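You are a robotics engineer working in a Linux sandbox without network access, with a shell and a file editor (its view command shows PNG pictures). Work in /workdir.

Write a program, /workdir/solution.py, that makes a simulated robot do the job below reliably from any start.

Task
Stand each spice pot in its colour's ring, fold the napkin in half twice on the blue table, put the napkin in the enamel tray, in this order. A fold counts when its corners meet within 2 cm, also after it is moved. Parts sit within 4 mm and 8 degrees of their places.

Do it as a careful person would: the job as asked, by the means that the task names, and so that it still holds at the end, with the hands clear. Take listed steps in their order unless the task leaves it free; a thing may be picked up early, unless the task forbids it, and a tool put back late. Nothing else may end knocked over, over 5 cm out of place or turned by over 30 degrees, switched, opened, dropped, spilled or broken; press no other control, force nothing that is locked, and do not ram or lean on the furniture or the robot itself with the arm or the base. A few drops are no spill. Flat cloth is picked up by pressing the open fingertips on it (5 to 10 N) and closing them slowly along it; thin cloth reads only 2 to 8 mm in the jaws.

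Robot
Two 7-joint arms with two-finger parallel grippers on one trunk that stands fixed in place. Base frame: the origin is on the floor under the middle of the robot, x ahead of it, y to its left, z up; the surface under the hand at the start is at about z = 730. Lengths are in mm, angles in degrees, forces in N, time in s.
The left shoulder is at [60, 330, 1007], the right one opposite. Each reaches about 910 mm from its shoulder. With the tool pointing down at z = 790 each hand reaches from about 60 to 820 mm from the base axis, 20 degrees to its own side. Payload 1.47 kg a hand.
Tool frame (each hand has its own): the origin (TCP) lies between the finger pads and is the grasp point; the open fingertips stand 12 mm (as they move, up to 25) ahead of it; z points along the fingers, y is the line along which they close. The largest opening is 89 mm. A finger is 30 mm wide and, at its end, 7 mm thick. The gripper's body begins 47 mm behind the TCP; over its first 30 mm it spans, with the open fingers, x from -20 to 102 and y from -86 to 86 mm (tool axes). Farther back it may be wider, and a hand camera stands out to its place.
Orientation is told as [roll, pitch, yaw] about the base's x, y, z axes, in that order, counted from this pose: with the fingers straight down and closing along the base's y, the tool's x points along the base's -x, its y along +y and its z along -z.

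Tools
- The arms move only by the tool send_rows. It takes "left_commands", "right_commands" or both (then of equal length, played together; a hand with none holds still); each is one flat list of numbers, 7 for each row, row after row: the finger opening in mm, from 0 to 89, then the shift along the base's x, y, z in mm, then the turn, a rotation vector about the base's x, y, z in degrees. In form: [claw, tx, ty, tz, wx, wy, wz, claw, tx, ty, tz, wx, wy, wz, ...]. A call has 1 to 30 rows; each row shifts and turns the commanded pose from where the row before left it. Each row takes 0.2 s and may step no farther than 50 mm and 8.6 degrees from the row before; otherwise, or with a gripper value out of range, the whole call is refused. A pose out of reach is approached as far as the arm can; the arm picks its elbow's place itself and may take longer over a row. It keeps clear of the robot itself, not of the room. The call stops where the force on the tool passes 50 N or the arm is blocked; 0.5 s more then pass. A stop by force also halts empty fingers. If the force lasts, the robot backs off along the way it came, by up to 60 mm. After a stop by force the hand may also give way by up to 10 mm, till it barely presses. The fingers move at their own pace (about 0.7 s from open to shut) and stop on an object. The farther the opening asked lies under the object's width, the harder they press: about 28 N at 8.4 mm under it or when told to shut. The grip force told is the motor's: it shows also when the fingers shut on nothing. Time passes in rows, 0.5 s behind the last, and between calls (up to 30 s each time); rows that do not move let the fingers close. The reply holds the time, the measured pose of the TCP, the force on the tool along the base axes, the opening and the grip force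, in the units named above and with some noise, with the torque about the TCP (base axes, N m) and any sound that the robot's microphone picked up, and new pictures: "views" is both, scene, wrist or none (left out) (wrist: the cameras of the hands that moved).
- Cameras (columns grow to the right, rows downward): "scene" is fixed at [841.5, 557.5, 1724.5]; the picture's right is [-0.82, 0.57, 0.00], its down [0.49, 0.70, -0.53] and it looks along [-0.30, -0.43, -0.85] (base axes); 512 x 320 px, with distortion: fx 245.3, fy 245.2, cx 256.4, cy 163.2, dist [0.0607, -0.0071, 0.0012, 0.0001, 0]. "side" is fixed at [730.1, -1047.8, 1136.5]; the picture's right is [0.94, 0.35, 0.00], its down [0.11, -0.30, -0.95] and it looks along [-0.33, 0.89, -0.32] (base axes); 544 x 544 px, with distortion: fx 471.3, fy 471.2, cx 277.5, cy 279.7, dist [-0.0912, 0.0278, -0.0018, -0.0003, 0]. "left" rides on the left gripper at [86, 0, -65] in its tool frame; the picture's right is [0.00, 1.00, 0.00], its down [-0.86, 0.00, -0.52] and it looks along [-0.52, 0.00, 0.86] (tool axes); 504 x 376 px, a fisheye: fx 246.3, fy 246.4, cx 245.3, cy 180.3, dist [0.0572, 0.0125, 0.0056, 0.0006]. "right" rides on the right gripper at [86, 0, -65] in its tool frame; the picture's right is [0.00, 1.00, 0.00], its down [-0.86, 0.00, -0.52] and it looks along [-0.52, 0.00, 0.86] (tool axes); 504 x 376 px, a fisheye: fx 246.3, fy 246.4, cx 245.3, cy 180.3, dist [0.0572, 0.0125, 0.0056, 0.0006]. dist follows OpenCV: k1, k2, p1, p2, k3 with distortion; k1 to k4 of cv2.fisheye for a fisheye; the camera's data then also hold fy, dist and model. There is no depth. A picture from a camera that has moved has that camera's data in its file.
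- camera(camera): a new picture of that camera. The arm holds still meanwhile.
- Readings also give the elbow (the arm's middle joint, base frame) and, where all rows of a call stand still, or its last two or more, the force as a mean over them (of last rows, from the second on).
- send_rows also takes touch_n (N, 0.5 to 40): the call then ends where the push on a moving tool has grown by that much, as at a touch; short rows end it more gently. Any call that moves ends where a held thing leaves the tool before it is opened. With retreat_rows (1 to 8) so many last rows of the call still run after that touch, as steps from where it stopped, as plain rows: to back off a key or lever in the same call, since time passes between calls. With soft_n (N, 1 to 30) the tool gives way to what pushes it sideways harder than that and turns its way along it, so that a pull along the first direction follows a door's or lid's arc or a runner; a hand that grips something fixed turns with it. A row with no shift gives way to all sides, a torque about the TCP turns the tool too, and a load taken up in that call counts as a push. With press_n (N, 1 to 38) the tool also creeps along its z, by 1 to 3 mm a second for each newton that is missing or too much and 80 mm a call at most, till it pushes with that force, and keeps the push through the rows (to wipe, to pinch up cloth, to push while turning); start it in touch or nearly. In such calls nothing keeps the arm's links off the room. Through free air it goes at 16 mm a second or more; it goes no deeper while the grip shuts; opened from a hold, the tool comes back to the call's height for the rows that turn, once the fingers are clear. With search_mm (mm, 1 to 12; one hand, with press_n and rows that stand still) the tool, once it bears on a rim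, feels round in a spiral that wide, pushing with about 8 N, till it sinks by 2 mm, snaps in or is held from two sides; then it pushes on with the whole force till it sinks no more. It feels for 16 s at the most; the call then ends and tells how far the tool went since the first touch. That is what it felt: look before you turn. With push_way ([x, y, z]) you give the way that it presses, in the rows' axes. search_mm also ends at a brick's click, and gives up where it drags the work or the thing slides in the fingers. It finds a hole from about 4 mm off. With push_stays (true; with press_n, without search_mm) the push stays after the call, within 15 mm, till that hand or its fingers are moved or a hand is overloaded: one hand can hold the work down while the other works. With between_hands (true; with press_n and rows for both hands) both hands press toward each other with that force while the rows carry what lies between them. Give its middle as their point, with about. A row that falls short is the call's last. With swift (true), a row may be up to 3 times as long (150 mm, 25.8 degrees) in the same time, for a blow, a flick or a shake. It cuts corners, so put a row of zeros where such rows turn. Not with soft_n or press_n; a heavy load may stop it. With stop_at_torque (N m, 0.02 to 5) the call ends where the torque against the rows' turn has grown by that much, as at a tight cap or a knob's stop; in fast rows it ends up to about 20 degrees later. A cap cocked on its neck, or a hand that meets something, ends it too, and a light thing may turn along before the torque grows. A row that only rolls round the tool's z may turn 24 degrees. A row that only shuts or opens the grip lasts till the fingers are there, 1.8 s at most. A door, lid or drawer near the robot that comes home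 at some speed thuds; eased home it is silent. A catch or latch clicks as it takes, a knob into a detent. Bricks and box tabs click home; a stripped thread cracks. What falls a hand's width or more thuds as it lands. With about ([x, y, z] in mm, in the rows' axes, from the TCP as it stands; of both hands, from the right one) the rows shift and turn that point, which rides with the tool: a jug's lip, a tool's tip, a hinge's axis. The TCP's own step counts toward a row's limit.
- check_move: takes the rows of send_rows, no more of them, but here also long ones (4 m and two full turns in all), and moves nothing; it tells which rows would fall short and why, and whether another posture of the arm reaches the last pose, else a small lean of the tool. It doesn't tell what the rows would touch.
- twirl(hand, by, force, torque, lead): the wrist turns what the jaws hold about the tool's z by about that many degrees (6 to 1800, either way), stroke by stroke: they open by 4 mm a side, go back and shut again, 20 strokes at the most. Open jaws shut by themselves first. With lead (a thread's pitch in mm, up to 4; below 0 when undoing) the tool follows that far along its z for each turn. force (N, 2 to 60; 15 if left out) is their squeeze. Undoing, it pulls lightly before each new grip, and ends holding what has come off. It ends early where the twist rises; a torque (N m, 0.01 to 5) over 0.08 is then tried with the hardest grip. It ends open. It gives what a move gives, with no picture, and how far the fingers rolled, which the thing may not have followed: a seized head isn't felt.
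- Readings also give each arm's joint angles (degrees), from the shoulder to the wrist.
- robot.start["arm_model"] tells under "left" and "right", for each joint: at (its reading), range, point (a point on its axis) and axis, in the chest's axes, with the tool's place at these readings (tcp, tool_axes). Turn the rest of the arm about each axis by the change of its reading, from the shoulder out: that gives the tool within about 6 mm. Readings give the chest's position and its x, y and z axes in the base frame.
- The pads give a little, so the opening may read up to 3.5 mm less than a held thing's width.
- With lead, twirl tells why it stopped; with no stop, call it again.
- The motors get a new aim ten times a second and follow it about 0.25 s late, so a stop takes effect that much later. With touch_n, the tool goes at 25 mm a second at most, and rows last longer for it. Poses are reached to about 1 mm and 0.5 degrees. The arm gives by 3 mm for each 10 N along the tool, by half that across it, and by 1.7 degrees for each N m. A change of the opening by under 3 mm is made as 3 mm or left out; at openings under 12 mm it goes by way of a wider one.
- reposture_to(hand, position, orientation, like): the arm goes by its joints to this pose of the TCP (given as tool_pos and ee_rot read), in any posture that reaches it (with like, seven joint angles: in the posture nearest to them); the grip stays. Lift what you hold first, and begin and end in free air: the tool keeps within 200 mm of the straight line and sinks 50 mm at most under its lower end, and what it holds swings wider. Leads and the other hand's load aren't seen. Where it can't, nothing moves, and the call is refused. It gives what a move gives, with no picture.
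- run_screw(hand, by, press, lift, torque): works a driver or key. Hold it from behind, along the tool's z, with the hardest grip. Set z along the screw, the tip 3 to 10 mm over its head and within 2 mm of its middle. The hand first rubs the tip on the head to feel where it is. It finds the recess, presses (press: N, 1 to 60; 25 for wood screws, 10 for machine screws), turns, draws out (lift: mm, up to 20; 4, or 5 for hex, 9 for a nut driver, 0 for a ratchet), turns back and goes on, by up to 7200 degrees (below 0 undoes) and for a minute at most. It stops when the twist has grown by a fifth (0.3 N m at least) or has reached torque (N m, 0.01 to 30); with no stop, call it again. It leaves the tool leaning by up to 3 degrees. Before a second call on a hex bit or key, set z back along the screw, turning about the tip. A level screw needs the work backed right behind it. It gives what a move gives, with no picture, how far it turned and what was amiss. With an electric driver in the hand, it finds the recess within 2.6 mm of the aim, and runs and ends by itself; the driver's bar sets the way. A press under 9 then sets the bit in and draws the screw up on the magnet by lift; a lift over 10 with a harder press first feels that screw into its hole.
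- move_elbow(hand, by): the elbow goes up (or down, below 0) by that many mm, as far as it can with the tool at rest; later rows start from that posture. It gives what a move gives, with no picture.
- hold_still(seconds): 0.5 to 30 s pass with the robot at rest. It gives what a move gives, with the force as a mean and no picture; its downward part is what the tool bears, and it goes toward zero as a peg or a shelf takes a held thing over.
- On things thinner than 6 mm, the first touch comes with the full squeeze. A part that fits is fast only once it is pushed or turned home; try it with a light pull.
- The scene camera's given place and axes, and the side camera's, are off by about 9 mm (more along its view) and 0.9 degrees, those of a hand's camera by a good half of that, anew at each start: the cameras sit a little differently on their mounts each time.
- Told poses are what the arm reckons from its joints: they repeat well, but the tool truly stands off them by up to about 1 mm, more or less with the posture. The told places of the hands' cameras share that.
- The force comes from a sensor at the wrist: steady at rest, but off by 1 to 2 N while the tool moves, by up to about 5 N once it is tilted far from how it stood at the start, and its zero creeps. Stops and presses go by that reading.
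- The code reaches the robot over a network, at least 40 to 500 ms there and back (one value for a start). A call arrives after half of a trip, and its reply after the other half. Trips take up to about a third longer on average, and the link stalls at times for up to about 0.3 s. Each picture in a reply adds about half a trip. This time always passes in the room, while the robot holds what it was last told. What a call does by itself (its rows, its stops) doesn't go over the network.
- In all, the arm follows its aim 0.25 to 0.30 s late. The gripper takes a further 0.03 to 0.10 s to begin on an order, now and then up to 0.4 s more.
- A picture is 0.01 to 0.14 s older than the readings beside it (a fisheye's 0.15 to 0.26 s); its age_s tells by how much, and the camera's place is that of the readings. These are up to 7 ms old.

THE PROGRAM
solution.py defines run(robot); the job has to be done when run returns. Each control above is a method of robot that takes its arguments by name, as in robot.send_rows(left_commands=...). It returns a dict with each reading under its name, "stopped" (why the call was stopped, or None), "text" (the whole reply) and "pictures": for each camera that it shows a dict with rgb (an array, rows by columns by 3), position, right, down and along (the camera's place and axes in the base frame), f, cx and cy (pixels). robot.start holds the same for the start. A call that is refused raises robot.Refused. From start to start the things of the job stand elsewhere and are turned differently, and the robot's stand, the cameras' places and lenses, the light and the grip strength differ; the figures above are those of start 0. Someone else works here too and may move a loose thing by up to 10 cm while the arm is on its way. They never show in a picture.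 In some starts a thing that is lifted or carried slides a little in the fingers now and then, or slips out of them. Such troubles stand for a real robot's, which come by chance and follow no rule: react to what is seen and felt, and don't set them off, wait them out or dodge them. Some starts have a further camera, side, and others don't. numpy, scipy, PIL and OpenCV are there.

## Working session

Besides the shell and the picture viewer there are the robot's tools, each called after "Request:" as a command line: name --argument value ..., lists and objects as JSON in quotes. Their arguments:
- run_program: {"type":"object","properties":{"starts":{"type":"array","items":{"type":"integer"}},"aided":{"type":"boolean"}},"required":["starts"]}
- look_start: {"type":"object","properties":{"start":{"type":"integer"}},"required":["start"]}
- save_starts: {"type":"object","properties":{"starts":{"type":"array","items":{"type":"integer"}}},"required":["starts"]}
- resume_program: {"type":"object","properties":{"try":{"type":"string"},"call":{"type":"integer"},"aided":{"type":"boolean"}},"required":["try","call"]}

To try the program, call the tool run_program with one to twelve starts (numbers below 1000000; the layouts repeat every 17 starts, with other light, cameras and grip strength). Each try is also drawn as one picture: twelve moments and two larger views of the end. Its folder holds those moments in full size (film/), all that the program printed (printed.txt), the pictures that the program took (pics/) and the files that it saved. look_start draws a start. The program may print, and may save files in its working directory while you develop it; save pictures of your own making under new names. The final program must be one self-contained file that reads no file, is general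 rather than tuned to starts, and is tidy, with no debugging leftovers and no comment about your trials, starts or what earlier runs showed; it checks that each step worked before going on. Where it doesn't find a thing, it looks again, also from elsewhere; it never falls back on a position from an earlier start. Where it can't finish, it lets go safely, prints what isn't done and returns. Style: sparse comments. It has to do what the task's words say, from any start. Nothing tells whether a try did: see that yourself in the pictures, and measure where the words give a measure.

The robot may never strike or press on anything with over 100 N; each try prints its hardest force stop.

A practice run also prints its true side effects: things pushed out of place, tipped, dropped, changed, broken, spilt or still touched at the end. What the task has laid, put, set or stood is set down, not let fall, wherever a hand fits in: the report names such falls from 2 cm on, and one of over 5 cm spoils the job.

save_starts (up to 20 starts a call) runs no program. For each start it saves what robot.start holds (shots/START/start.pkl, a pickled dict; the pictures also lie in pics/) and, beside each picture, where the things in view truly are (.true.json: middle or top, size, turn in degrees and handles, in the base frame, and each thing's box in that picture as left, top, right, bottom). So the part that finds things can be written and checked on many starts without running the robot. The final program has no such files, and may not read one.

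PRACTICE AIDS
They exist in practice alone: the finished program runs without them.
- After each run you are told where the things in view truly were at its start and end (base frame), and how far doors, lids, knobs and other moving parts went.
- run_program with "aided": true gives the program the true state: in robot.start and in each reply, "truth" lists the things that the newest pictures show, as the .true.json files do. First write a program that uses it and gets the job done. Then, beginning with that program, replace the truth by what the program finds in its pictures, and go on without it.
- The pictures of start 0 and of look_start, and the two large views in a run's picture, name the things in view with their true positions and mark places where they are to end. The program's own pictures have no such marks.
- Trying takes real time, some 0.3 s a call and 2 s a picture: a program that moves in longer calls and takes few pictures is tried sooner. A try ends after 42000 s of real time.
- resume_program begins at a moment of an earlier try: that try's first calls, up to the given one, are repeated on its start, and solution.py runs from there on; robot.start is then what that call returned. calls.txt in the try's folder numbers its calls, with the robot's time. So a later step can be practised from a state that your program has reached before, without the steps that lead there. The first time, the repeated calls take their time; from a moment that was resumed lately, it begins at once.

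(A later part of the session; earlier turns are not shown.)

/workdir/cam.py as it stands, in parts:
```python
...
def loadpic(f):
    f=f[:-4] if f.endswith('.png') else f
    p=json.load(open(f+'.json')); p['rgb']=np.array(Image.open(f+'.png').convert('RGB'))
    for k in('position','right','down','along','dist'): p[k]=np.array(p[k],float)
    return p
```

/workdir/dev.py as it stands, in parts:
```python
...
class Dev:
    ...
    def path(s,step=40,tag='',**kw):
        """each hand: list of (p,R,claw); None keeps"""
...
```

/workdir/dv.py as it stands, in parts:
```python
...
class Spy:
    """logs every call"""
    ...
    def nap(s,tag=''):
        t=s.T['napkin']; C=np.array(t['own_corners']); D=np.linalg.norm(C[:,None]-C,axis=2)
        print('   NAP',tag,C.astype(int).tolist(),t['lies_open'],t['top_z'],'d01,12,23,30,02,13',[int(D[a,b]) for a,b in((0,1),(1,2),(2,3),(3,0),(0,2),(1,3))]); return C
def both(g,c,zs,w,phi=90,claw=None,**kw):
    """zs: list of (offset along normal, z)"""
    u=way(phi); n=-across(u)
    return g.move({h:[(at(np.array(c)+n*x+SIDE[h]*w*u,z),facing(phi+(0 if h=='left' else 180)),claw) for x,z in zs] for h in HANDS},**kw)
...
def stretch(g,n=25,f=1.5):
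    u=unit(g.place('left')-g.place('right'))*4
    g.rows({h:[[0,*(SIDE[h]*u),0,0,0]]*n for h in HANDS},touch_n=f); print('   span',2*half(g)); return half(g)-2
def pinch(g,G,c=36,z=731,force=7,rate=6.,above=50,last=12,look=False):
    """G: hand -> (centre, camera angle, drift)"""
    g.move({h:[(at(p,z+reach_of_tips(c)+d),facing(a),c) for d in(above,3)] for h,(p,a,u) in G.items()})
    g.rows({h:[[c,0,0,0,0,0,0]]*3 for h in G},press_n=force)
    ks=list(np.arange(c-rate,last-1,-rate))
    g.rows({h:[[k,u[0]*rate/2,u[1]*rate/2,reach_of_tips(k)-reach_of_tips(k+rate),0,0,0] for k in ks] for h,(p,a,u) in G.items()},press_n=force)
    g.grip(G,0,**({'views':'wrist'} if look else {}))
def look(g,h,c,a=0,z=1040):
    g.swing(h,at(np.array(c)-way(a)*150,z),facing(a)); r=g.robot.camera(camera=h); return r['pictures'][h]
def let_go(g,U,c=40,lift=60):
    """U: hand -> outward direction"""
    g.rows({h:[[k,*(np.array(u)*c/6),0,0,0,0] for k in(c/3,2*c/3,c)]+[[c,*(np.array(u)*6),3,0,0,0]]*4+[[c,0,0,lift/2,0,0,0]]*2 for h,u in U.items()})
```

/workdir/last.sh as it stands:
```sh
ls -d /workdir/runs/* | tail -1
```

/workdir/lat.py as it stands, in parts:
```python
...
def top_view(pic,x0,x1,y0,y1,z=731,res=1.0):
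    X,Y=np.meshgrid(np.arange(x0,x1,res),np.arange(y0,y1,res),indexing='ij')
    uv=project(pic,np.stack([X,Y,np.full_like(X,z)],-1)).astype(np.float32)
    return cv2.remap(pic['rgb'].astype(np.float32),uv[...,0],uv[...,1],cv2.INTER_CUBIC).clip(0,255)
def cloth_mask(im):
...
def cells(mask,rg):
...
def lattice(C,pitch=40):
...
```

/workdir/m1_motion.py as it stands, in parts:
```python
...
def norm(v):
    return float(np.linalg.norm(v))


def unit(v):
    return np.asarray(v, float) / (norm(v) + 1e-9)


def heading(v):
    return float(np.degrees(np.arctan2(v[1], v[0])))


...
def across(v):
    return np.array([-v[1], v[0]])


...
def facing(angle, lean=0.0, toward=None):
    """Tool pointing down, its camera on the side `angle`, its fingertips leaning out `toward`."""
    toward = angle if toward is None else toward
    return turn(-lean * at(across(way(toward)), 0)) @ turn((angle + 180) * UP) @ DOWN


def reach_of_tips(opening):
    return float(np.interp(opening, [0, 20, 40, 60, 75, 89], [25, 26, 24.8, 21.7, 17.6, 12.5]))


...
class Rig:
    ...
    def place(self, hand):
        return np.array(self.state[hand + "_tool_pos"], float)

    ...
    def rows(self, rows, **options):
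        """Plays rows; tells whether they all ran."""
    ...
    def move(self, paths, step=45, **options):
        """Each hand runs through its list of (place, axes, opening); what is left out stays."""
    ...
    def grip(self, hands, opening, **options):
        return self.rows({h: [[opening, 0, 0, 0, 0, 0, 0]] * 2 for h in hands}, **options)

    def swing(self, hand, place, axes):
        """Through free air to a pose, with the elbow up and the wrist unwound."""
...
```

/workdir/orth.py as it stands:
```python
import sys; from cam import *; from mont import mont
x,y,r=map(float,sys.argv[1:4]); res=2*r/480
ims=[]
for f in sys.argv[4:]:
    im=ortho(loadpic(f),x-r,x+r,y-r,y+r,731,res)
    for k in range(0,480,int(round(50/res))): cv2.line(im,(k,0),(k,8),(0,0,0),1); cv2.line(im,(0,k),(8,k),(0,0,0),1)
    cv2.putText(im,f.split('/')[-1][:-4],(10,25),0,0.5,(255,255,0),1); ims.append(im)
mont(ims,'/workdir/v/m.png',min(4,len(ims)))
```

View /workdir/v/m.png

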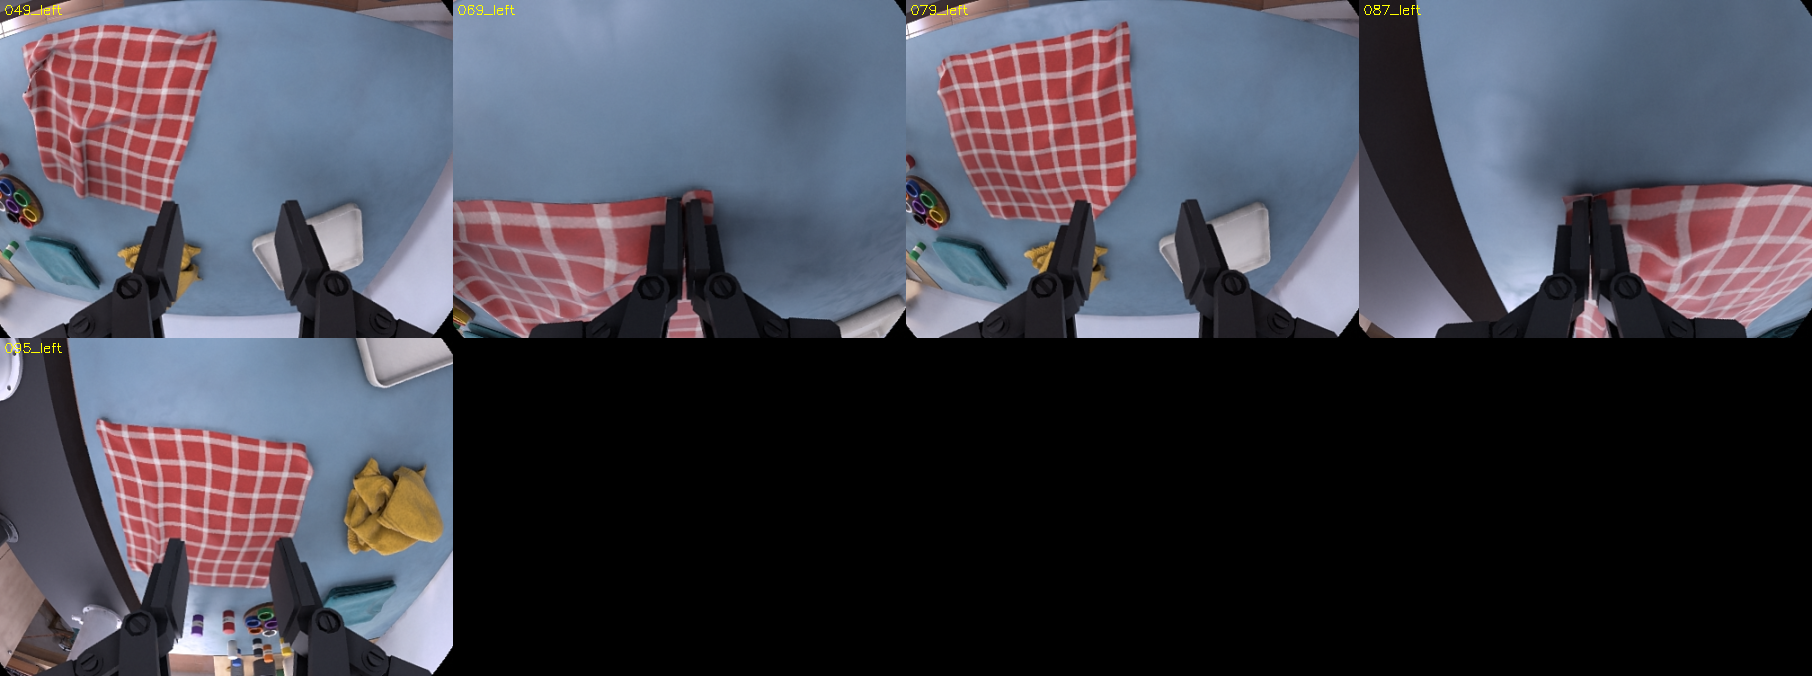

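```bash
cd /workdir; cat > solution.py <<'E'
import sys; sys.path.insert(0,'/workdir')
from dv import *
def run(robot):
    S=Spy(robot); g=Rig(S)
    g.swing('right',[380,-380,1000],facing(-90))
    look(g,'left',[430,40],0,1080); C=S.nap()[:,:2]
    u=unit(C[0]-C[2]); phi=heading(u)
    A={'left':(C[0]-35*u,phi,u*0),'right':(C[2]+35*u,phi+180,u*0)}
    for h,(p,a,_) in A.items(): g.swing(h,at(p,850),facing(a))
    pinch(g,A); S.nap()
    g.move({h:[(g.place(h)+[0,0,10],)] for h in HANDS})
    for f in (1.5,3,5):
        stretch(g,25,f); S.nap()
    S.hold_still(seconds=1)
    let_go(g,{'left':u*0,'right':-u*0})
    g.swing('right',[380,-380,1000],facing(-90))
    look(g,'left',[430,40],0,1080); C=S.nap()[:,:2]
    u=unit(C[0]-C[1]); n=-across(u); phi=heading(u)
    A={'left':(C[0]-20*u+22*n,phi,u*0),'right':(C[1]+20*u+22*n,phi+180,u*0)}
    for h,(p,a,_) in A.items(): g.swing(h,at(p,850),facing(a))
    pinch(g,A); S.nap()
    both(g,[400,40],[(-100,850),(60,1050),(180,1120)],140); w=stretch(g); S.nap()
    both(g,[400,40],[(180,1085),(100,1030),(-150,775),(-160,760)],w); S.nap()
    let_go(g,{'left':[-1,0],'right':[-1,0]})
    g.swing('right',[380,-380,1000],facing(-90))
    look(g,'left',[430,40],0,1080); C=S.nap()[:,:2]
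E
```

```text
(no output)
```

Request:
resume_program --try "011_start5" --call 68 --aided true

```text
start 5: the program ran to its end; ended at 224 s after 31 calls; force stops 0; side effects: none; picture: runs/026_start5/film.png
truly, at the start (base frame, mm): spice stand middle [548.0, -306.0, 743.0], turned -89.0 degrees; salt pot middle [447.0, -472.0, 758.0], turned 93.0 degrees; pepper pot middle [526.0, -462.0, 758.0], turned -37.0 degrees; chilli pot middle [431.0, -278.0, 758.0], turned -115.0 degrees; turmeric pot middle [618.0, -467.0, 758.0], turned 65.0 degrees; coriander pot middle [743.0, -465.0, 758.0], turned -32.0 degrees; cumin pot middle [463.0, -546.0, 758.0], turned -77.0 degrees; ginger pot middle [567.0, -519.0, 758.0], turned -179.0 degrees; cloves pot middle [350.0, -302.0, 758.0], turned 116.0 degrees; napkin middle [679.0, 411.0, 749.0], its own corners [[565.0, 458.0, 735.0], [634.0, 261.0, 735.0], [787.0, 335.0, 735.0], [718.0, 545.0, 735.0]], 39% lying open; blue table top [640.0, 45.0, 730.0], turned -90.0 degrees; linen tray top [681.0, 411.0, 734.0], turned -64.0 degrees; folded teal t-shirt middle [778.0, -262.0, 761.0], turned -89.0 degrees; folded teal t-shirt middle [789.0, -269.0, 740.0], turned -91.0 degrees
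truly, at the end (base frame, mm): spice stand middle [548.0, -306.0, 743.0], turned -89.0 degrees; salt pot middle [447.0, -472.0, 758.0], turned 93.0 degrees; pepper pot middle [526.0, -462.0, 758.0], turned -37.0 degrees; chilli pot middle [431.0, -278.0, 758.0], turned -115.0 degrees; turmeric pot middle [618.0, -467.0, 758.0], turned 65.0 degrees; coriander pot middle [743.0, -465.0, 758.0], turned -32.0 degrees; cumin pot middle [463.0, -546.0, 758.0], turned -77.0 degrees; ginger pot middle [567.0, -519.0, 758.0], turned -179.0 degrees; cloves pot middle [350.0, -302.0, 758.0], turned 116.0 degrees; napkin middle [368.0, 18.0, 732.0], its own corners [[210.0, 206.0, 732.0], [201.0, -112.0, 731.0], [517.0, -158.0, 734.0], [514.0, 153.0, 731.0]], 96% lying open; blue table top [640.0, 45.0, 730.0], turned -90.0 degrees; linen tray top [681.0, 411.0, 734.0], turned -64.0 degrees; inner sleeve middle [470.0, -665.0, 767.0], turned 0.0 degrees; outer sleeve middle [580.0, -695.0, 764.0], turned 0.0 degrees
```

```bash
cd /workdir; R=$(./last.sh); cut -c1-200 $R/log.txt; python3 orth.py 400 30 260 $(ls $R/pics/*.png | grep -v 000_ | tail -3)
```

```text
1 repo  1s t152  |r [ 381 -379 1000] y90 F[0 0 0] gap43.6 g0 q[ -9 -30   0 139   0  71  81]
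2 repo  2s t156  |l [ 280   40 1080] y180 F[0 0 0] gap43.6 g0 q[ 50 -22   2 120   1  82  52]
   NAP  [[232, 209, 731], [215, -117, 731], [513, -170, 731], [533, 143, 731]] 0.95 746.0 d01,12,23,30,02,13 [326, 302, 313, 308, 471, 410]
4 repo  2s t159  |l [253 181 849] y-54 F[ 0  0 -1] gap43.6 g0 q[ 35 -38   3 170   2  47 162]
5 repo  1s t161  |r [ 492 -142  850] y126 F[0 0 0] gap43.6 g0 q[ 23  10   1 126   0  45  77]
6 send  1s t162  |l [253 181 759] y-54 F[0 0 0] gap35.6 g0 |r [ 492 -142  758] y126 F[0 0 0] gap35.6 g0
7 send press_n=7 3s t164  |l [253 181 756] y-54 F[-1  2  7] gap36.3 g2 |r [ 493 -142  756] y126 F[-1  0  7] gap35.6 g0
8 send press_n=7 17s t170  |l [253 181 756] y-54 F[-3  2 17] gap10.8 g0 |r [ 493 -142  757] y126 F[0 0 5] gap11.2 g0
9 send  19s t176  |l [253 181 756] y-54 F[0 0 4] gap2.4 g12 |r [ 493 -142  756] y126 F[1 0 4] gap2.0 g6
   NAP  [[238, 216, 732], [208, -112, 731], [519, -169, 742], [521, 137, 731]] 0.88 751.0 d01,12,23,30,02,13 [329, 316, 306, 293, 476, 399]
10 send  5s t178  |l [252 182 765] y-54 F[ 0  0 -1] gap2.4 g12 |r [ 493 -141  764] y126 F[0 0 0] gap2.0 g5
11 send touch_n=1.5 7s t180 stopped in row 7 (left hand): the force on the tool changed  |l [241 196 765] y-54 F[ 0 -1 -1] gap2.4 g12 |r [ 504 -157  764] y126 F[0 1 0] gap2.0 g5
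   span 440.5659655488608
   NAP  [[226, 231, 742], [223, -90, 731], [532, -183, 742], [500, 120, 731]] 0.75 754.0 d01,12,23,30,02,13 [321, 322, 304, 295, 514, 347]
12 send touch_n=3 6s t182 stopped in row 5 (left hand): the force on the tool changed  |l [235 206 766] y-54 F[ 2 -2 -1] gap2.4 g12 |r [ 511 -164  764] y126 F[-1  3  0] gap2.0 g5
   span 461.2239477737469
   NAP  [[220, 240, 741], [236, -81, 731], [536, -192, 736], [485, 109, 731]] 0.66 753.0 d01,12,23,30,02,13 [321, 319, 305, 295, 535, 313]
13 send touch_n=5 4s t183  |l [231 210 766] y-54 F[ 4 -5 -1] gap2.4 g12 |r [ 517 -172  763] y127 F[-4  5  0] gap2.0 g5
     > left hand out of reach, approached as far as the arm can: row 3 (row 3: the arm would meet the robot's body; short by 4.0 mm and 0.0 degrees)
   span 476.6076058981854
   NAP  [[216, 244, 741], [242, -77, 731], [540, -199, 732], [479, 104, 731]] 0.63 753.0 d01,12,23,30,02,13 [322, 322, 309, 298, 548, 298]
14 hold  7s t184 
15 send  9s t188  |l [229 212 837] y-53 F[ 0  0 -1] gap39.6 g0 |r [ 518 -175  835] y127 F[0 0 0] gap40.0 g0
16 repo  1s t190  |r [ 380 -380 1000] y90 F[0 0 0] gap40.0 g0 q[ -9 -30   0 139   0  71  81]
17 repo  2s t193  |l [ 280   40 1080] y-180 F[0 0 0] gap39.6 g0 q[ 50 -22   2 120   1  82  52]
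   NAP  [[287, 67, 731], [299, -181, 731], [536, -222, 735], [565, 22, 731]] 0.63 765.0 d01,12,23,30,02,13 [248, 240, 245, 281, 381, 334]
19 repo  2s t196  |l [310  48 850] y-87 F[ 0  0 -1] gap39.6 g0 q[ 43  -7   6 146   1  41 140]
20 repo  1s t197  |r [ 320 -160  849] y93 F[0 0 0] gap40.0 g0 q[ 33 -20   0 158   0  42 121]
21 send  2s t199  |l [310  48 759] y-87 F[0 0 0] gap35.6 g0 |r [ 319 -160  760] y93 F[0 0 0] gap36.1 g0
22 send press_n=7 3s t200  |l [312  47 756] y-87 F[0 2 7] gap36.3 g1 |r [ 320 -160  756] y93 F[-2 -1 10] gap36.3 g1
23 send press_n=7 7s t202  |l [312  46 757] y-88 F[2 0 7] gap12.8 g1 |r [ 321 -159  756] y93 F[0 0 7] gap11.7 g3
24 send  18s t208  |l [312  46 757] y-88 F[0 0 6] gap1.5 g28 |r [ 321 -159  756] y93 F[1 0 6] gap2.9 g4
   NAP  [[298, 79, 741], [308, -176, 730], [541, -224, 735], [565, 22, 731]] 0.66 765.0 d01,12,23,30,02,13 [255, 237, 247, 273, 388, 324]
25 send  11s t211  |l [ 578  181 1116] y-90 F[ 0 -3 -1] gap1.1 g28 |r [ 579 -100 1117] y90 F[0 3 0] gap2.0 g28
26 send touch_n=1.5 4s t212 stopped in row 3 (left hand): the force on the tool changed  |l [ 579  181 1116] y-90 F[ 0 -3 -1] gap1.1 g28 |r [ 580 -102 1116] y90 F[0 3 0] gap2.0 g28
   span 282.90187344731385
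   NAP  [[563, 213, 1100], [563, -107, 1073], [591, -148, 800], [573, 153, 803]] 0.14 1102.0 d01,12,23,30,02,13 [321, 277, 301, 303, 470, 374]
27 send  13s t216  |l [239 180 760] y-90 F[ 0 -1  0] gap0.9 g28 |r [239 -99 761] y90 F[0 1 1] gap2.0 g28
   NAP  [[224, 215, 744], [216, -104, 731], [517, -158, 734], [514, 153, 731]] 0.93 748.0 d01,12,23,30,02,13 [319, 305, 311, 296, 474, 393]
28 send  6s t218  |l [195 180 832] y-90 F[0 0 0] gap40.0 g0 |r [195 -99 833] y90 F[0 0 0] gap40.0 g0
29 repo  2s t221  |r [ 380 -380 1000] y90 F[0 0 0] gap40.0 g0 q[ -9 -30   0 140   0  71  81]
30 repo  2s t224  |l [ 280   40 1080] y180 F[-1  0 -1] gap40.0 g0 q[ 51 -22   2 120   1  82  52]
   NAP  [[210, 206, 732], [201, -112, 731], [517, -158, 734], [514, 153, 731]] 0.96 743.0 d01,12,23,30,02,13 [318, 319, 311, 308, 476, 410]
```

View /workdir/v/m.png

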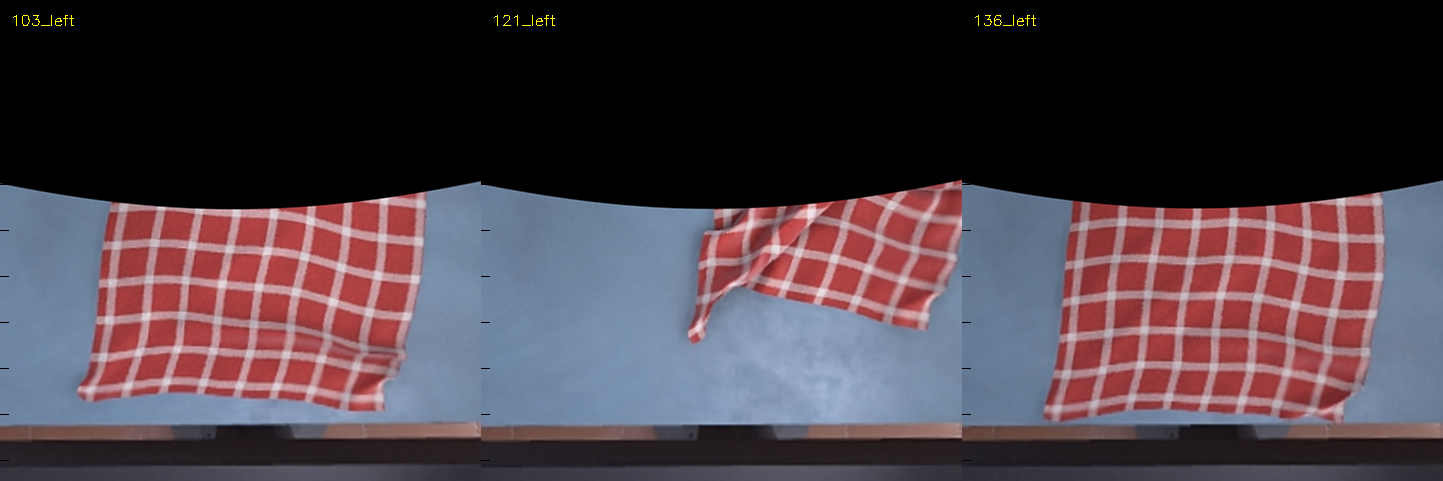

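```bash
cd /workdir; python3 - <<'E'
s=open('dv.py').read()
s=s.replace("at(np.array(c)-way(a)*150,z)","at(np.array(c)+way(a)*150,z)")
open('dv.py','w').write(s)
E
cat > solution.py <<'E'
import sys; sys.path.insert(0,'/workdir')
from dv import *
def run(robot):
    S=Spy(robot); g=Rig(S)
    g.grip(['left'],88)
    look(g,'left',[370,20],90,1080); C=S.nap()[:,:2]
    look(g,'left',[370,20],0,1080)
    look(g,'left',C[3]-[20,20],45,860)
    look(g,'left',C[1]+[40,20],90,860)
E
```

```text
(no output)
```

Request:
resume_program --try "026_start5" --call 99 --aided true

```text
start 5: the program ran to its end; ended at 235 s after 9 calls; force stops 0; side effects: none; picture: runs/027_start5/film.png
truly, at the start (base frame, mm): spice stand middle [548.0, -306.0, 743.0], turned -89.0 degrees; salt pot middle [447.0, -472.0, 758.0], turned 93.0 degrees; pepper pot middle [526.0, -462.0, 758.0], turned -37.0 degrees; chilli pot middle [431.0, -278.0, 758.0], turned -115.0 degrees; turmeric pot middle [618.0, -467.0, 758.0], turned 65.0 degrees; coriander pot middle [743.0, -465.0, 758.0], turned -32.0 degrees; cumin pot middle [463.0, -546.0, 758.0], turned -77.0 degrees; ginger pot middle [567.0, -519.0, 758.0], turned -179.0 degrees; cloves pot middle [350.0, -302.0, 758.0], turned 116.0 degrees; napkin middle [679.0, 411.0, 749.0], its own corners [[565.0, 458.0, 735.0], [634.0, 261.0, 735.0], [787.0, 335.0, 735.0], [718.0, 545.0, 735.0]], 39% lying open; blue table top [640.0, 45.0, 730.0], turned -90.0 degrees; linen tray top [681.0, 411.0, 734.0], turned -64.0 degrees; folded teal t-shirt middle [778.0, -262.0, 761.0], turned -89.0 degrees; folded teal t-shirt middle [789.0, -269.0, 740.0], turned -91.0 degrees
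truly, at the end (base frame, mm): spice stand middle [548.0, -306.0, 743.0], turned -89.0 degrees; salt pot middle [447.0, -472.0, 758.0], turned 93.0 degrees; pepper pot middle [526.0, -462.0, 758.0], turned -37.0 degrees; chilli pot middle [431.0, -278.0, 758.0], turned -115.0 degrees; turmeric pot middle [618.0, -467.0, 758.0], turned 65.0 degrees; coriander pot middle [743.0, -465.0, 758.0], turned -32.0 degrees; cumin pot middle [463.0, -546.0, 758.0], turned -77.0 degrees; ginger pot middle [567.0, -519.0, 758.0], turned -179.0 degrees; cloves pot middle [350.0, -302.0, 758.0], turned 116.0 degrees; napkin middle [368.0, 18.0, 732.0], its own corners [[210.0, 206.0, 732.0], [201.0, -112.0, 731.0], [517.0, -158.0, 734.0], [514.0, 153.0, 731.0]], 96% lying open; blue table top [640.0, 45.0, 730.0], turned -90.0 degrees; linen tray top [681.0, 411.0, 734.0], turned -64.0 degrees; inner sleeve middle [470.0, -665.0, 767.0], turned 0.0 degrees; outer sleeve middle [580.0, -695.0, 764.0], turned 0.0 degrees
```

```bash
cd /workdir; R=$(./last.sh); cut -c1-200 $R/log.txt; python3 orth.py 370 20 220 $(ls $R/pics/*.png | grep -v 000_ | tail -4)
```

```text
1 send  1s t226  |l [ 280   40 1080] y180 F[-1  0  0] gap87.6 g0
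2 repo  1s t228  |l [ 370  170 1080] y-90 F[-1  0 -1] gap87.6 g0 q[ 26 -25   1 123   0  82 117]
   NAP  [[210, 206, 732], [201, -112, 731], [517, -158, 734], [514, 153, 731]] 0.96 743.0 d01,12,23,30,02,13 [318, 319, 311, 308, 476, 410]
4 repo  2s t230  |l [ 520   20 1080] y180 F[ 0  0 -1] gap87.6 g0 q[32 16  3 78 -1 86 34]
6 repo  1s t232  |l [601 238 860] y-135 F[0 0 0] gap87.6 g0 q[ 10  22   0 107   0  51  55]
8 repo  2s t235  |l [241  58 860] y-90 F[0 0 0] gap87.6 g0 q[ 58 -18  -1 155   0  43 147]
```

View /workdir/v/m.png

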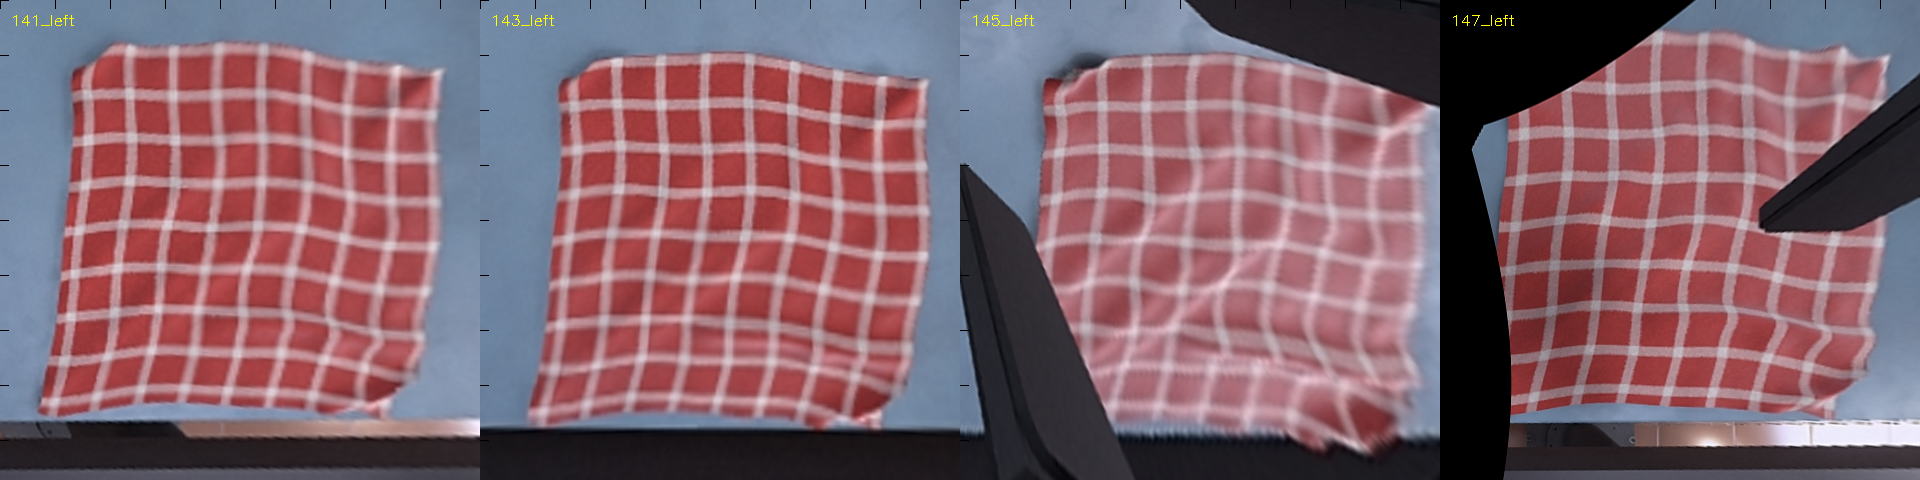

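```bash
cd /workdir; cat > t4.py <<'E'
import sys; from lat import *
np.set_printoptions(precision=0,suppress=True,linewidth=200)
for f in sys.argv[1:]:
    pic=loadpic(f); im=top_view(pic,150,600,-220,260); m,rg=cloth_mask(im); C=cells(m,rg); G=lattice(C)
    I=np.array(list(G)); I0=I.min(0); n=I.max(0)-I0+1; A=np.full((*n,2),np.nan)
    for ij,p in G.items(): A[tuple(np.array(ij)-I0)]=p+[150,-220]
    print(f,n,len(G)); print(A[...,0]); print(A[...,1])
    for k in range(3):
        print('diag',k,np.linalg.norm(A[k,k]-A[-1-k,-1-k]).round(1),np.linalg.norm(A[k,-1-k]-A[-1-k,k]).round(1),(7-2*k)*40*2**.5)
E
python3 t4.py runs/027_start5/pics/141_left.png runs/027_start5/pics/143_left.png $(ls runs/010_start5/pics/*left.png | tail -1)
```

```text
runs/027_start5/pics/141_left.png [8 8] 64
[[506. 466. 425. 385. 344. 303. 265. 235.]
 [508. 468. 428. 387. 348. 309. 274. 240.]
 [514. 474. 435. 396. 357. 319. 282. 247.]
 [523. 483. 442. 402. 363. 324. 286. 249.]
 [525. 484. 443. 402. 363. 324. 287. 250.]
 [524. 482. 442. 402. 364. 326. 288. 252.]
 [523. 483. 444. 405. 365. 325. 286. 249.]
 [523. 484. 443. 403. 362. 322. 281. 242.]]
[[-141. -137. -138. -139. -133. -125. -121. -107.]
 [-100.  -99.  -98.  -99.  -92.  -83.  -83.  -71.]
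 [ -60.  -59.  -60.  -59.  -51.  -43.  -43.  -33.]
 [ -20.  -19.  -21.  -19.  -11.   -3.   -1.    7.]
 [  21.   21.   19.   23.   28.   36.   40.   46.]
 [  62.   61.   59.   63.   70.   75.   79.   87.]
 [ 101.  101.   99.  103.  111.  114.  117.  127.]
 [ 140.  140.  140.  145.  150.  154.  158.  166.]]
diag 0 404.8 380.3 395.9797974644666
diag 1 282.4 278.2 282.842712474619
diag 2 173.6 159.8 169.7056274847714
runs/027_start5/pics/143_left.png [8 8] 64
[[496. 457. 418. 376. 335. 293. 254. 223.]
 [499. 459. 420. 379. 340. 299. 263. 231.]
 [506. 465. 426. 387. 349. 309. 272. 239.]
 [513. 474. 434. 394. 355. 315. 276. 241.]
 [517. 476. 435. 394. 354. 315. 278. 242.]
 [515. 474. 433. 394. 355. 316. 280. 244.]
 [514. 475. 436. 396. 357. 317. 278. 241.]
 [513. 475. 436. 395. 354. 314. 273. 234.]]
[[-146. -144. -146. -147. -142. -133. -129. -115.]
 [-106. -105. -106. -107. -100.  -91.  -88.  -80.]
 [ -67.  -65.  -67.  -67.  -60.  -51.  -49.  -42.]
 [ -26.  -26.  -28.  -26.  -19.  -11.   -8.   -3.]
 [  14.   14.   12.   15.   22.   28.   32.   37.]
 [  55.   53.   52.   55.   62.   68.   71.   77.]
 [  95.   93.   91.   96.  102.  106.  110.  118.]
 [ 134.  133.  132.  136.  142.  145.  149.  158.]]
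diag 0 401.7 382.2 395.9797974644666
diag 1 281.0 279.0 282.842712474619
diag 2 174.1 161.4 169.7056274847714
runs/010_start5/pics/079_left.png [8 8] 61
[[561. 522. 482. 441. 400. 360. 319. 284.]
 [562. 519. 478. 437. 397. 357. 318. 279.]
 [560. 520. 481. 440. 401. 361. 321. 281.]
 [562. 523. 484. 444. 402. 361. 320. 279.]
 [560. 521. 481. 440. 399. 358. 318. 278.]
 [ nan 512. 474. 434. 394. 356. 317. 278.]
 [ nan 517. 471. 431. 391. 351. 312. 273.]
 [ nan 511. 470. 424. 383. 343. 305. 268.]]
[[ -89.  -90.  -95. -100. -100.  -99.  -97.  -98.]
 [ -52.  -51.  -56.  -60.  -59.  -58.  -57.  -60.]
 [  -8.  -12.  -17.  -20.  -18.  -17.  -18.  -19.]
 [  34.   29.   22.   19.   21.   23.   21.   20.]
 [  74.   68.   61.   59.   59.   61.   59.   60.]
 [  nan  107.  100.   99.   99.   99.   98.  100.]
 [  nan  145.  140.  139.  139.  136.  136.  139.]
 [  nan  174.  179.  179.  178.  174.  171.  173.]]
diag 0 393.5 nan 395.9797974644666
diag 1 279.4 283.2 282.842712474619
diag 2 169.8 162.3 169.7056274847714
```

```bash
cd /workdir; cat >> dv.py <<'E'
def table(S):
    t=S.T['blue table']['top']; return t[0]-430,t[1]
def tray(S):
    t=S.T['linen tray']; return np.array(t['top'][:2]),t['yaw']
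def slide(g,c,a,path):
    def pose(c,a,z): return at(c-116.5*across(way(a)),z),facing(a)
    g.swing('left',*pose(c,a,880))
    g.move({'left':[(*pose(c,a,800),24),pose(c,a,768)]},step=30)
    g.grip(['left'],0)
    g.move({'left':[pose(np.array(p),b,768.5) for p,b in path]},step=25)
    g.grip(['left'],24); g.go('left',g.place('left')+[0,0,100])
def unpinch(g,U,c=36,force=5,rate=6.,lift=60):
    """U: hand -> drift direction; opens while pressing"""
    g.rows({h:[[0,0,0,0,0,0,0]]*2 for h in U},press_n=force)
    ks=list(np.arange(12,c+1,rate)); prev=[0]+ks
    g.rows({h:[[k,u[0]*(k-p)/2,u[1]*(k-p)/2,reach_of_tips(k)-reach_of_tips(p),0,0,0] for k,p in zip(ks,prev)]+[[ks[-1],0,0,0,0,0,0]] for h,u in U.items()},press_n=force)
    g.rows({h:[[ks[-1],0,0,d,0,0,0] for d in(10,lift/2,lift/2)] for h in U})
E
cat > solution.py <<'E'
import sys; sys.path.insert(0,'/workdir')
from dv import *
def run(robot):
    S=Spy(robot); g=Rig(S); xn,cy=table(S); c,a=tray(S)
    yaw={484:0,681:90,666:-90,659:-160}[int(c[0])]
    g.swing('right',[380,-380,1000],facing(-90))
    P=np.array([xn+500,cy+470])
    slide(g,c,a,[([c[0],(c[1]+P[1])/2],a),(P,-90)]); c,a=tray(S); print('tray',P,c,a)
    u=way(a); v=across(u); p=c+90*u-80*v
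    g.go('left',at(p,860),facing(a))
    pinch(g,{'left':(p,a,v*0)},c=36,z=735); S.nap()
    p=g.place('left'); x=xn+200; y=cy+500
    g.move({'left':[(p+[0,0,60],),([xn+330,y-60,1100],),([x+30,y,1200],)]}); S.nap()
    g.move({'left':[([x,y+40,1200],facing(-45+yaw/2+(45 if yaw>-100 else 45)*0)),([x,y+40,1200],facing(yaw))]}); S.nap()
    g.move({'left':[([x,y-40,1165],),([x,y-470,775],),([x,y-490,760],)]}); S.nap()
    let_go(g,{'left':[0,-1]})
    g.grip(['left'],88)
    look(g,'left',[x,y-270],90,1080); S.nap()
E
```

```text
(no output)
```

Request:
run_program --starts '[1,5,9,12]' --aided true

```text
start 1: the program ran to its end; ended at 48 s after 19 calls; force stops 0; side effects: none; picture: runs/028_start1/film.png
truly, at the start (base frame, mm): spice stand middle [430.0, -190.0, 743.0], turned -162.0 degrees; salt pot middle [369.0, -513.0, 758.0], turned 169.0 degrees; pepper pot middle [512.0, -602.0, 758.0], turned 67.0 degrees; chilli pot middle [677.0, -535.0, 758.0], turned 113.0 degrees; turmeric pot middle [590.0, -491.0, 758.0], turned 59.0 degrees; coriander pot middle [648.0, -642.0, 758.0], turned 180.0 degrees; cumin pot middle [545.0, -371.0, 758.0], turned -108.0 degrees; ginger pot middle [601.0, -375.0, 758.0], turned 157.0 degrees; cloves pot middle [387.0, -441.0, 758.0], turned -31.0 degrees; napkin middle [481.0, 248.0, 749.0], its own corners [[373.0, 306.0, 735.0], [423.0, 103.0, 735.0], [582.0, 163.0, 735.0], [532.0, 378.0, 735.0]], 39% lying open; blue table top [640.0, -55.0, 730.0], turned -90.0 degrees; linen tray top [484.0, 248.0, 734.0], turned -69.0 degrees; folded teal t-shirt middle [778.0, -362.0, 761.0], turned -89.0 degrees; folded teal t-shirt middle [789.0, -369.0, 740.0], turned -91.0 degrees; enamel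 tray middle [484.0, 248.0, 742.0], turned -69.0 degrees; yellow t-shirt middle [730.0, -47.0, 763.0], its own corners (two of the hem, then the upper outer ends) [[677.0, -126.0, 732.0], [657.0, 49.0, 735.0], [725.0, 20.0, 731.0], [733.0, -69.0, 731.0]], the middle of its top edge [747.0, 17.0, 732.0], 18% lying open
truly, at the end (base frame, mm): spice stand middle [431.0, -191.0, 743.0], turned -162.0 degrees; salt pot middle [369.0, -513.0, 758.0], turned 169.0 degrees; pepper pot middle [512.0, -602.0, 758.0], turned 67.0 degrees; chilli pot middle [677.0, -535.0, 758.0], turned 113.0 degrees; turmeric pot middle [590.0, -491.0, 758.0], turned 59.0 degrees; coriander pot middle [648.0, -642.0, 758.0], turned 180.0 degrees; cumin pot middle [545.0, -371.0, 758.0], turned -108.0 degrees; ginger pot middle [601.0, -375.0, 758.0], turned 157.0 degrees; cloves pot middle [387.0, -441.0, 758.0], turned -31.0 degrees; napkin middle [383.0, 142.0, 739.0], its own corners [[433.0, 159.0, 731.0], [407.0, -64.0, 731.0], [469.0, 195.0, 731.0], [330.0, 351.0, 731.0]], 49% lying open; blue table top [640.0, -55.0, 730.0], turned -90.0 degrees; linen tray top [710.0, 413.0, 734.0], turned -90.0 degrees

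start 5: the program ran to its end; ended at 42 s after 19 calls; force stops 0; side effects: none; picture: runs/028_start5/film.png
truly, at the start (base frame, mm): spice stand middle [548.0, -306.0, 743.0], turned -89.0 degrees; salt pot middle [447.0, -472.0, 758.0], turned 93.0 degrees; pepper pot middle [526.0, -462.0, 758.0], turned -37.0 degrees; chilli pot middle [431.0, -278.0, 758.0], turned -115.0 degrees; turmeric pot middle [618.0, -467.0, 758.0], turned 65.0 degrees; coriander pot middle [743.0, -465.0, 758.0], turned -32.0 degrees; cumin pot middle [463.0, -546.0, 758.0], turned -77.0 degrees; ginger pot middle [567.0, -519.0, 758.0], turned -179.0 degrees; cloves pot middle [350.0, -302.0, 758.0], turned 116.0 degrees; napkin middle [679.0, 411.0, 749.0], its own corners [[565.0, 458.0, 735.0], [634.0, 261.0, 735.0], [787.0, 335.0, 735.0], [718.0, 545.0, 735.0]], 39% lying open; blue table top [640.0, 45.0, 730.0], turned -90.0 degrees; linen tray top [681.0, 411.0, 734.0], turned -64.0 degrees; folded teal t-shirt middle [778.0, -262.0, 761.0], turned -89.0 degrees; folded teal t-shirt middle [789.0, -269.0, 740.0], turned -91.0 degrees
truly, at the end (base frame, mm): spice stand middle [548.0, -306.0, 743.0], turned -89.0 degrees; salt pot middle [447.0, -472.0, 758.0], turned 93.0 degrees; pepper pot middle [526.0, -462.0, 758.0], turned -37.0 degrees; chilli pot middle [431.0, -278.0, 758.0], turned -115.0 degrees; turmeric pot middle [618.0, -467.0, 758.0], turned 65.0 degrees; coriander pot middle [743.0, -465.0, 758.0], turned -32.0 degrees; cumin pot middle [463.0, -546.0, 758.0], turned -77.0 degrees; ginger pot middle [567.0, -519.0, 758.0], turned -179.0 degrees; cloves pot middle [350.0, -302.0, 758.0], turned 116.0 degrees; napkin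 middle [396.0, 171.0, 737.0], its own corners [[588.0, 195.0, 731.0], [437.0, 37.0, 732.0], [424.0, 276.0, 732.0], [359.0, 379.0, 731.0]], 58% lying open; blue table top [640.0, 45.0, 730.0], turned -90.0 degrees; linen tray top [710.0, 514.0, 734.0], turned -90.0 degrees; inner sleeve middle [470.0, -665.0, 767.0], turned 0.0 degrees; outer sleeve middle [580.0, -695.0, 764.0], turned 0.0 degrees

start 9: the program ran to its end; ended at 44 s after 19 calls; force stops 0; side effects: none; picture: runs/028_start9/film.png
truly, at the start (base frame, mm): spice stand middle [365.0, -83.0, 743.0], turned -75.0 degrees; salt pot middle [629.0, -449.0, 758.0], turned 20.0 degrees; pepper pot middle [495.0, -322.0, 758.0], turned -151.0 degrees; chilli pot middle [564.0, -317.0, 758.0], turned -179.0 degrees; turmeric pot middle [564.0, -450.0, 758.0], turned -147.0 degrees; coriander pot middle [709.0, -468.0, 758.0], turned 117.0 degrees; cumin pot middle [386.0, -358.0, 758.0], turned 105.0 degrees; ginger pot middle [588.0, -542.0, 758.0], turned -155.0 degrees; cloves pot middle [785.0, -541.0, 758.0], turned -26.0 degrees; napkin middle [664.0, 390.0, 749.0], its own corners [[614.0, 502.0, 735.0], [529.0, 312.0, 735.0], [691.0, 260.0, 735.0], [785.0, 460.0, 735.0]], 39% lying open; blue table top [640.0, 45.0, 730.0], turned -90.0 degrees; linen tray top [666.0, 388.0, 734.0], turned -107.0 degrees; enamel tray middle [666.0, 388.0, 742.0], turned -107.0 degrees; yellow t-shirt middle [730.0, 53.0, 763.0], its own corners (two of the hem, then the upper outer ends) [[677.0, -26.0, 732.0], [657.0, 149.0, 735.0], [725.0, 120.0, 731.0], [733.0, 31.0, 731.0]], the middle of its top edge [747.0, 117.0, 732.0], 18% lying open; folded teal t-shirt middle [778.0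, -262.0, 761.0], turned -89.0 degrees; folded teal t-shirt middle [789.0, -269.0, 740.0], turned -91.0 degrees
truly, at the end (base frame, mm): spice stand middle [365.0, -83.0, 743.0], turned -75.0 degrees; salt pot middle [629.0, -449.0, 758.0], turned 20.0 degrees; pepper pot middle [495.0, -322.0, 758.0], turned -151.0 degrees; chilli pot middle [564.0, -317.0, 758.0], turned -179.0 degrees; turmeric pot middle [564.0, -450.0, 758.0], turned -147.0 degrees; coriander pot middle [709.0, -468.0, 758.0], turned 117.0 degrees; cumin pot middle [386.0, -358.0, 758.0], turned 105.0 degrees; ginger pot middle [588.0, -542.0, 758.0], turned -155.0 degrees; cloves pot middle [785.0, -541.0, 758.0], turned -26.0 degrees; napkin middle [418.0, 211.0, 747.0], its own corners [[400.0, 232.0, 731.0], [388.0, 24.0, 731.0], [385.0, 240.0, 731.0], [429.0, 414.0, 731.0]], 36% lying open; blue table top [640.0, 45.0, 730.0], turned -90.0 degrees; linen tray top [710.0, 515.0, 734.0], turned -90.0 degrees; inner sleeve middle [470.0, -665.0, 767.0], turned 0.0 degrees; outer sleeve middle [580.0, -695.0, 764.0], turned 0.0 degrees

start 12: the program ran to its end; ended at 49 s after 19 calls; force stops 0; side effects: none; picture: runs/028_start12/film.png
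truly, at the start (base frame, mm): spice stand middle [512.0, -254.0, 743.0], turned 102.0 degrees; salt pot middle [549.0, -406.0, 758.0], turned 82.0 degrees; pepper pot middle [543.0, -460.0, 758.0], turned 177.0 degrees; chilli pot middle [603.0, -410.0, 758.0], turned 174.0 degrees; turmeric pot middle [553.0, -550.0, 758.0], turned 121.0 degrees; coriander pot middle [692.0, -162.0, 758.0], turned -168.0 degrees; cumin pot middle [686.0, -345.0, 758.0], turned 179.0 degrees; ginger pot middle [694.0, -509.0, 758.0], turned 121.0 degrees; cloves pot middle [712.0, -441.0, 758.0], turned 38.0 degrees; napkin middle [657.0, 420.0, 749.0], its own corners [[624.0, 538.0, 735.0], [513.0, 362.0, 735.0], [665.0, 288.0, 735.0], [787.0, 473.0, 735.0]], 39% lying open; blue table top [740.0, 45.0, 730.0], turned -90.0 degrees; linen tray top [659.0, 418.0, 734.0], turned -116.0 degrees; inner sleeve middle [570.0, -665.0, 767.0], turned 0.0 degrees; flame spreader middle [555.0, -760.0, 743.0], turned 0.0 degrees; filler cap middle [580.0, -840.0, 740.0], turned 0.0 degrees; outer sleeve middle [680.0, -695.0, 764.0], turned 0.0 degrees
truly, at the end (base frame, mm): spice stand middle [512.0, -254.0, 743.0], turned 102.0 degrees; salt pot middle [549.0, -406.0, 758.0], turned 82.0 degrees; pepper pot middle [543.0, -460.0, 758.0], turned 177.0 degrees; chilli pot middle [603.0, -410.0, 758.0], turned 174.0 degrees; turmeric pot middle [553.0, -550.0, 758.0], turned 121.0 degrees; coriander pot middle [692.0, -162.0, 758.0], turned -168.0 degrees; cumin pot middle [686.0, -345.0, 758.0], turned 179.0 degrees; ginger pot middle [694.0, -509.0, 758.0], turned 121.0 degrees; cloves pot middle [712.0, -441.0, 758.0], turned 38.0 degrees; napkin middle [557.0, 234.0, 741.0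], its own corners [[421.0, 304.0, 736.0], [487.0, 76.0, 754.0], [512.0, 344.0, 731.0], [598.0, 396.0, 732.0]], 41% lying open; blue table top [740.0, 45.0, 730.0], turned -90.0 degrees; linen tray top [811.0, 512.0, 734.0], turned -90.0 degrees; inner sleeve middle [570.0, -665.0, 767.0], turned 0.0 degrees
```

```bash
cd /workdir; for R in $(ls -d runs/* | tail -4); do echo $R; grep -v "^[0-9]* \(send\|repo\) .*t[0-9]*  |" $R/log.txt | cut -c1-200; done; python3 orth.py 450 230 330 $(for R in $(ls -d runs/* | tail -4); do ls $R/pics/*.png | tail -1; done)
```

```text
runs/028_start1
tray [710. 415.] [710. 413.] -90.0
   NAP  [[615, 528, 735], [616, 300, 735], [788, 299, 735], [820, 516, 735]] 0.44 783.0 d01,12,23,30,02,13 [228, 172, 219, 205, 287, 297]
   NAP  [[368, 405, 900], [429, 422, 1154], [361, 401, 892], [422, 541, 765]] 0.17 1183.0 d01,12,23,30,02,13 [261, 271, 198, 199, 11, 406]
   NAP  [[424, 455, 894], [434, 476, 1161], [450, 439, 891], [346, 502, 766]] 0.17 1188.0 d01,12,23,30,02,13 [268, 272, 174, 157, 30, 405]
   NAP  [[433, 159, 731], [420, -59, 731], [469, 195, 731], [329, 351, 731]] 0.49 774.0 d01,12,23,30,02,13 [218, 258, 209, 218, 50, 419]
   NAP  [[433, 159, 731], [407, -64, 731], [469, 195, 731], [330, 351, 731]] 0.49 774.0 d01,12,23,30,02,13 [224, 266, 208, 217, 50, 422]
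runs/028_start12
tray [810. 515.] [811. 512.] -90.0
   NAP  [[716, 627, 735], [696, 419, 744], [885, 397, 735], [923, 612, 735]] 0.44 784.0 d01,12,23,30,02,13 [209, 190, 218, 207, 285, 298]
   NAP  [[494, 648, 921], [499, 542, 1151], [463, 578, 896], [556, 599, 787]] 0.15 1184.0 d01,12,23,30,02,13 [253, 260, 144, 155, 80, 372]
   NAP  [[566, 648, 913], [494, 617, 1156], [501, 628, 887], [581, 568, 786]] 0.14 1184.0 d01,12,23,30,02,13 [255, 269, 142, 150, 72, 383]
   NAP  [[421, 303, 735], [493, 81, 754], [512, 344, 731], [598, 396, 732]] 0.41 773.0 d01,12,23,30,02,13 [234, 264, 100, 199, 99, 332]
   NAP  [[421, 304, 736], [487, 76, 754], [512, 344, 731], [598, 396, 732]] 0.41 771.0 d01,12,23,30,02,13 [238, 270, 100, 199, 99, 339]
runs/028_start5
tray [710. 515.] [710. 514.] -90.0
   NAP  [[622, 619, 735], [617, 402, 735], [777, 399, 735], [816, 617, 735]] 0.42 784.0 d01,12,23,30,02,13 [217, 160, 221, 194, 269, 292]
   NAP  [[374, 512, 906], [428, 523, 1155], [368, 535, 888], [414, 650, 773]] 0.18 1183.0 d01,12,23,30,02,13 [255, 273, 169, 195, 29, 402]
   NAP  [[412, 625, 907], [419, 609, 1161], [440, 603, 886], [413, 508, 773]] 0.16 1187.0 d01,12,23,30,02,13 [254, 275, 150, 177, 41, 400]
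   NAP  [[534, 279, 731], [424, 77, 738], [419, 305, 732], [388, 391, 731]] 0.49 778.0 d01,12,23,30,02,13 [230, 228, 91, 184, 117, 316]
   NAP  [[588, 195, 731], [437, 37, 732], [424, 276, 732], [359, 379, 731]] 0.58 766.0 d01,12,23,30,02,13 [218, 239, 121, 293, 182, 350]
runs/028_start9
tray [710. 515.] [710. 515.] -90.0
   NAP  [[619, 628, 735], [617, 402, 735], [785, 401, 735], [817, 618, 735]] 0.43 783.0 d01,12,23,30,02,13 [226, 168, 219, 198, 281, 294]
   NAP  [[384, 534, 907], [428, 521, 1156], [379, 522, 887], [428, 625, 776]] 0.15 1185.0 d01,12,23,30,02,13 [253, 273, 159, 165, 23, 393]
   NAP  [[377, 550, 915], [400, 560, 1161], [363, 567, 890], [405, 692, 784]] 0.13 1190.0 d01,12,23,30,02,13 [247, 273, 169, 195, 33, 399]
   NAP  [[399, 247, 731], [394, 31, 731], [384, 256, 731], [440, 430, 731]] 0.35 785.0 d01,12,23,30,02,13 [216, 225, 182, 187, 17, 401]
   NAP  [[400, 232, 731], [388, 24, 731], [385, 240, 731], [429, 414, 731]] 0.36 783.0 d01,12,23,30,02,13 [208, 216, 179, 184, 17, 392]
```

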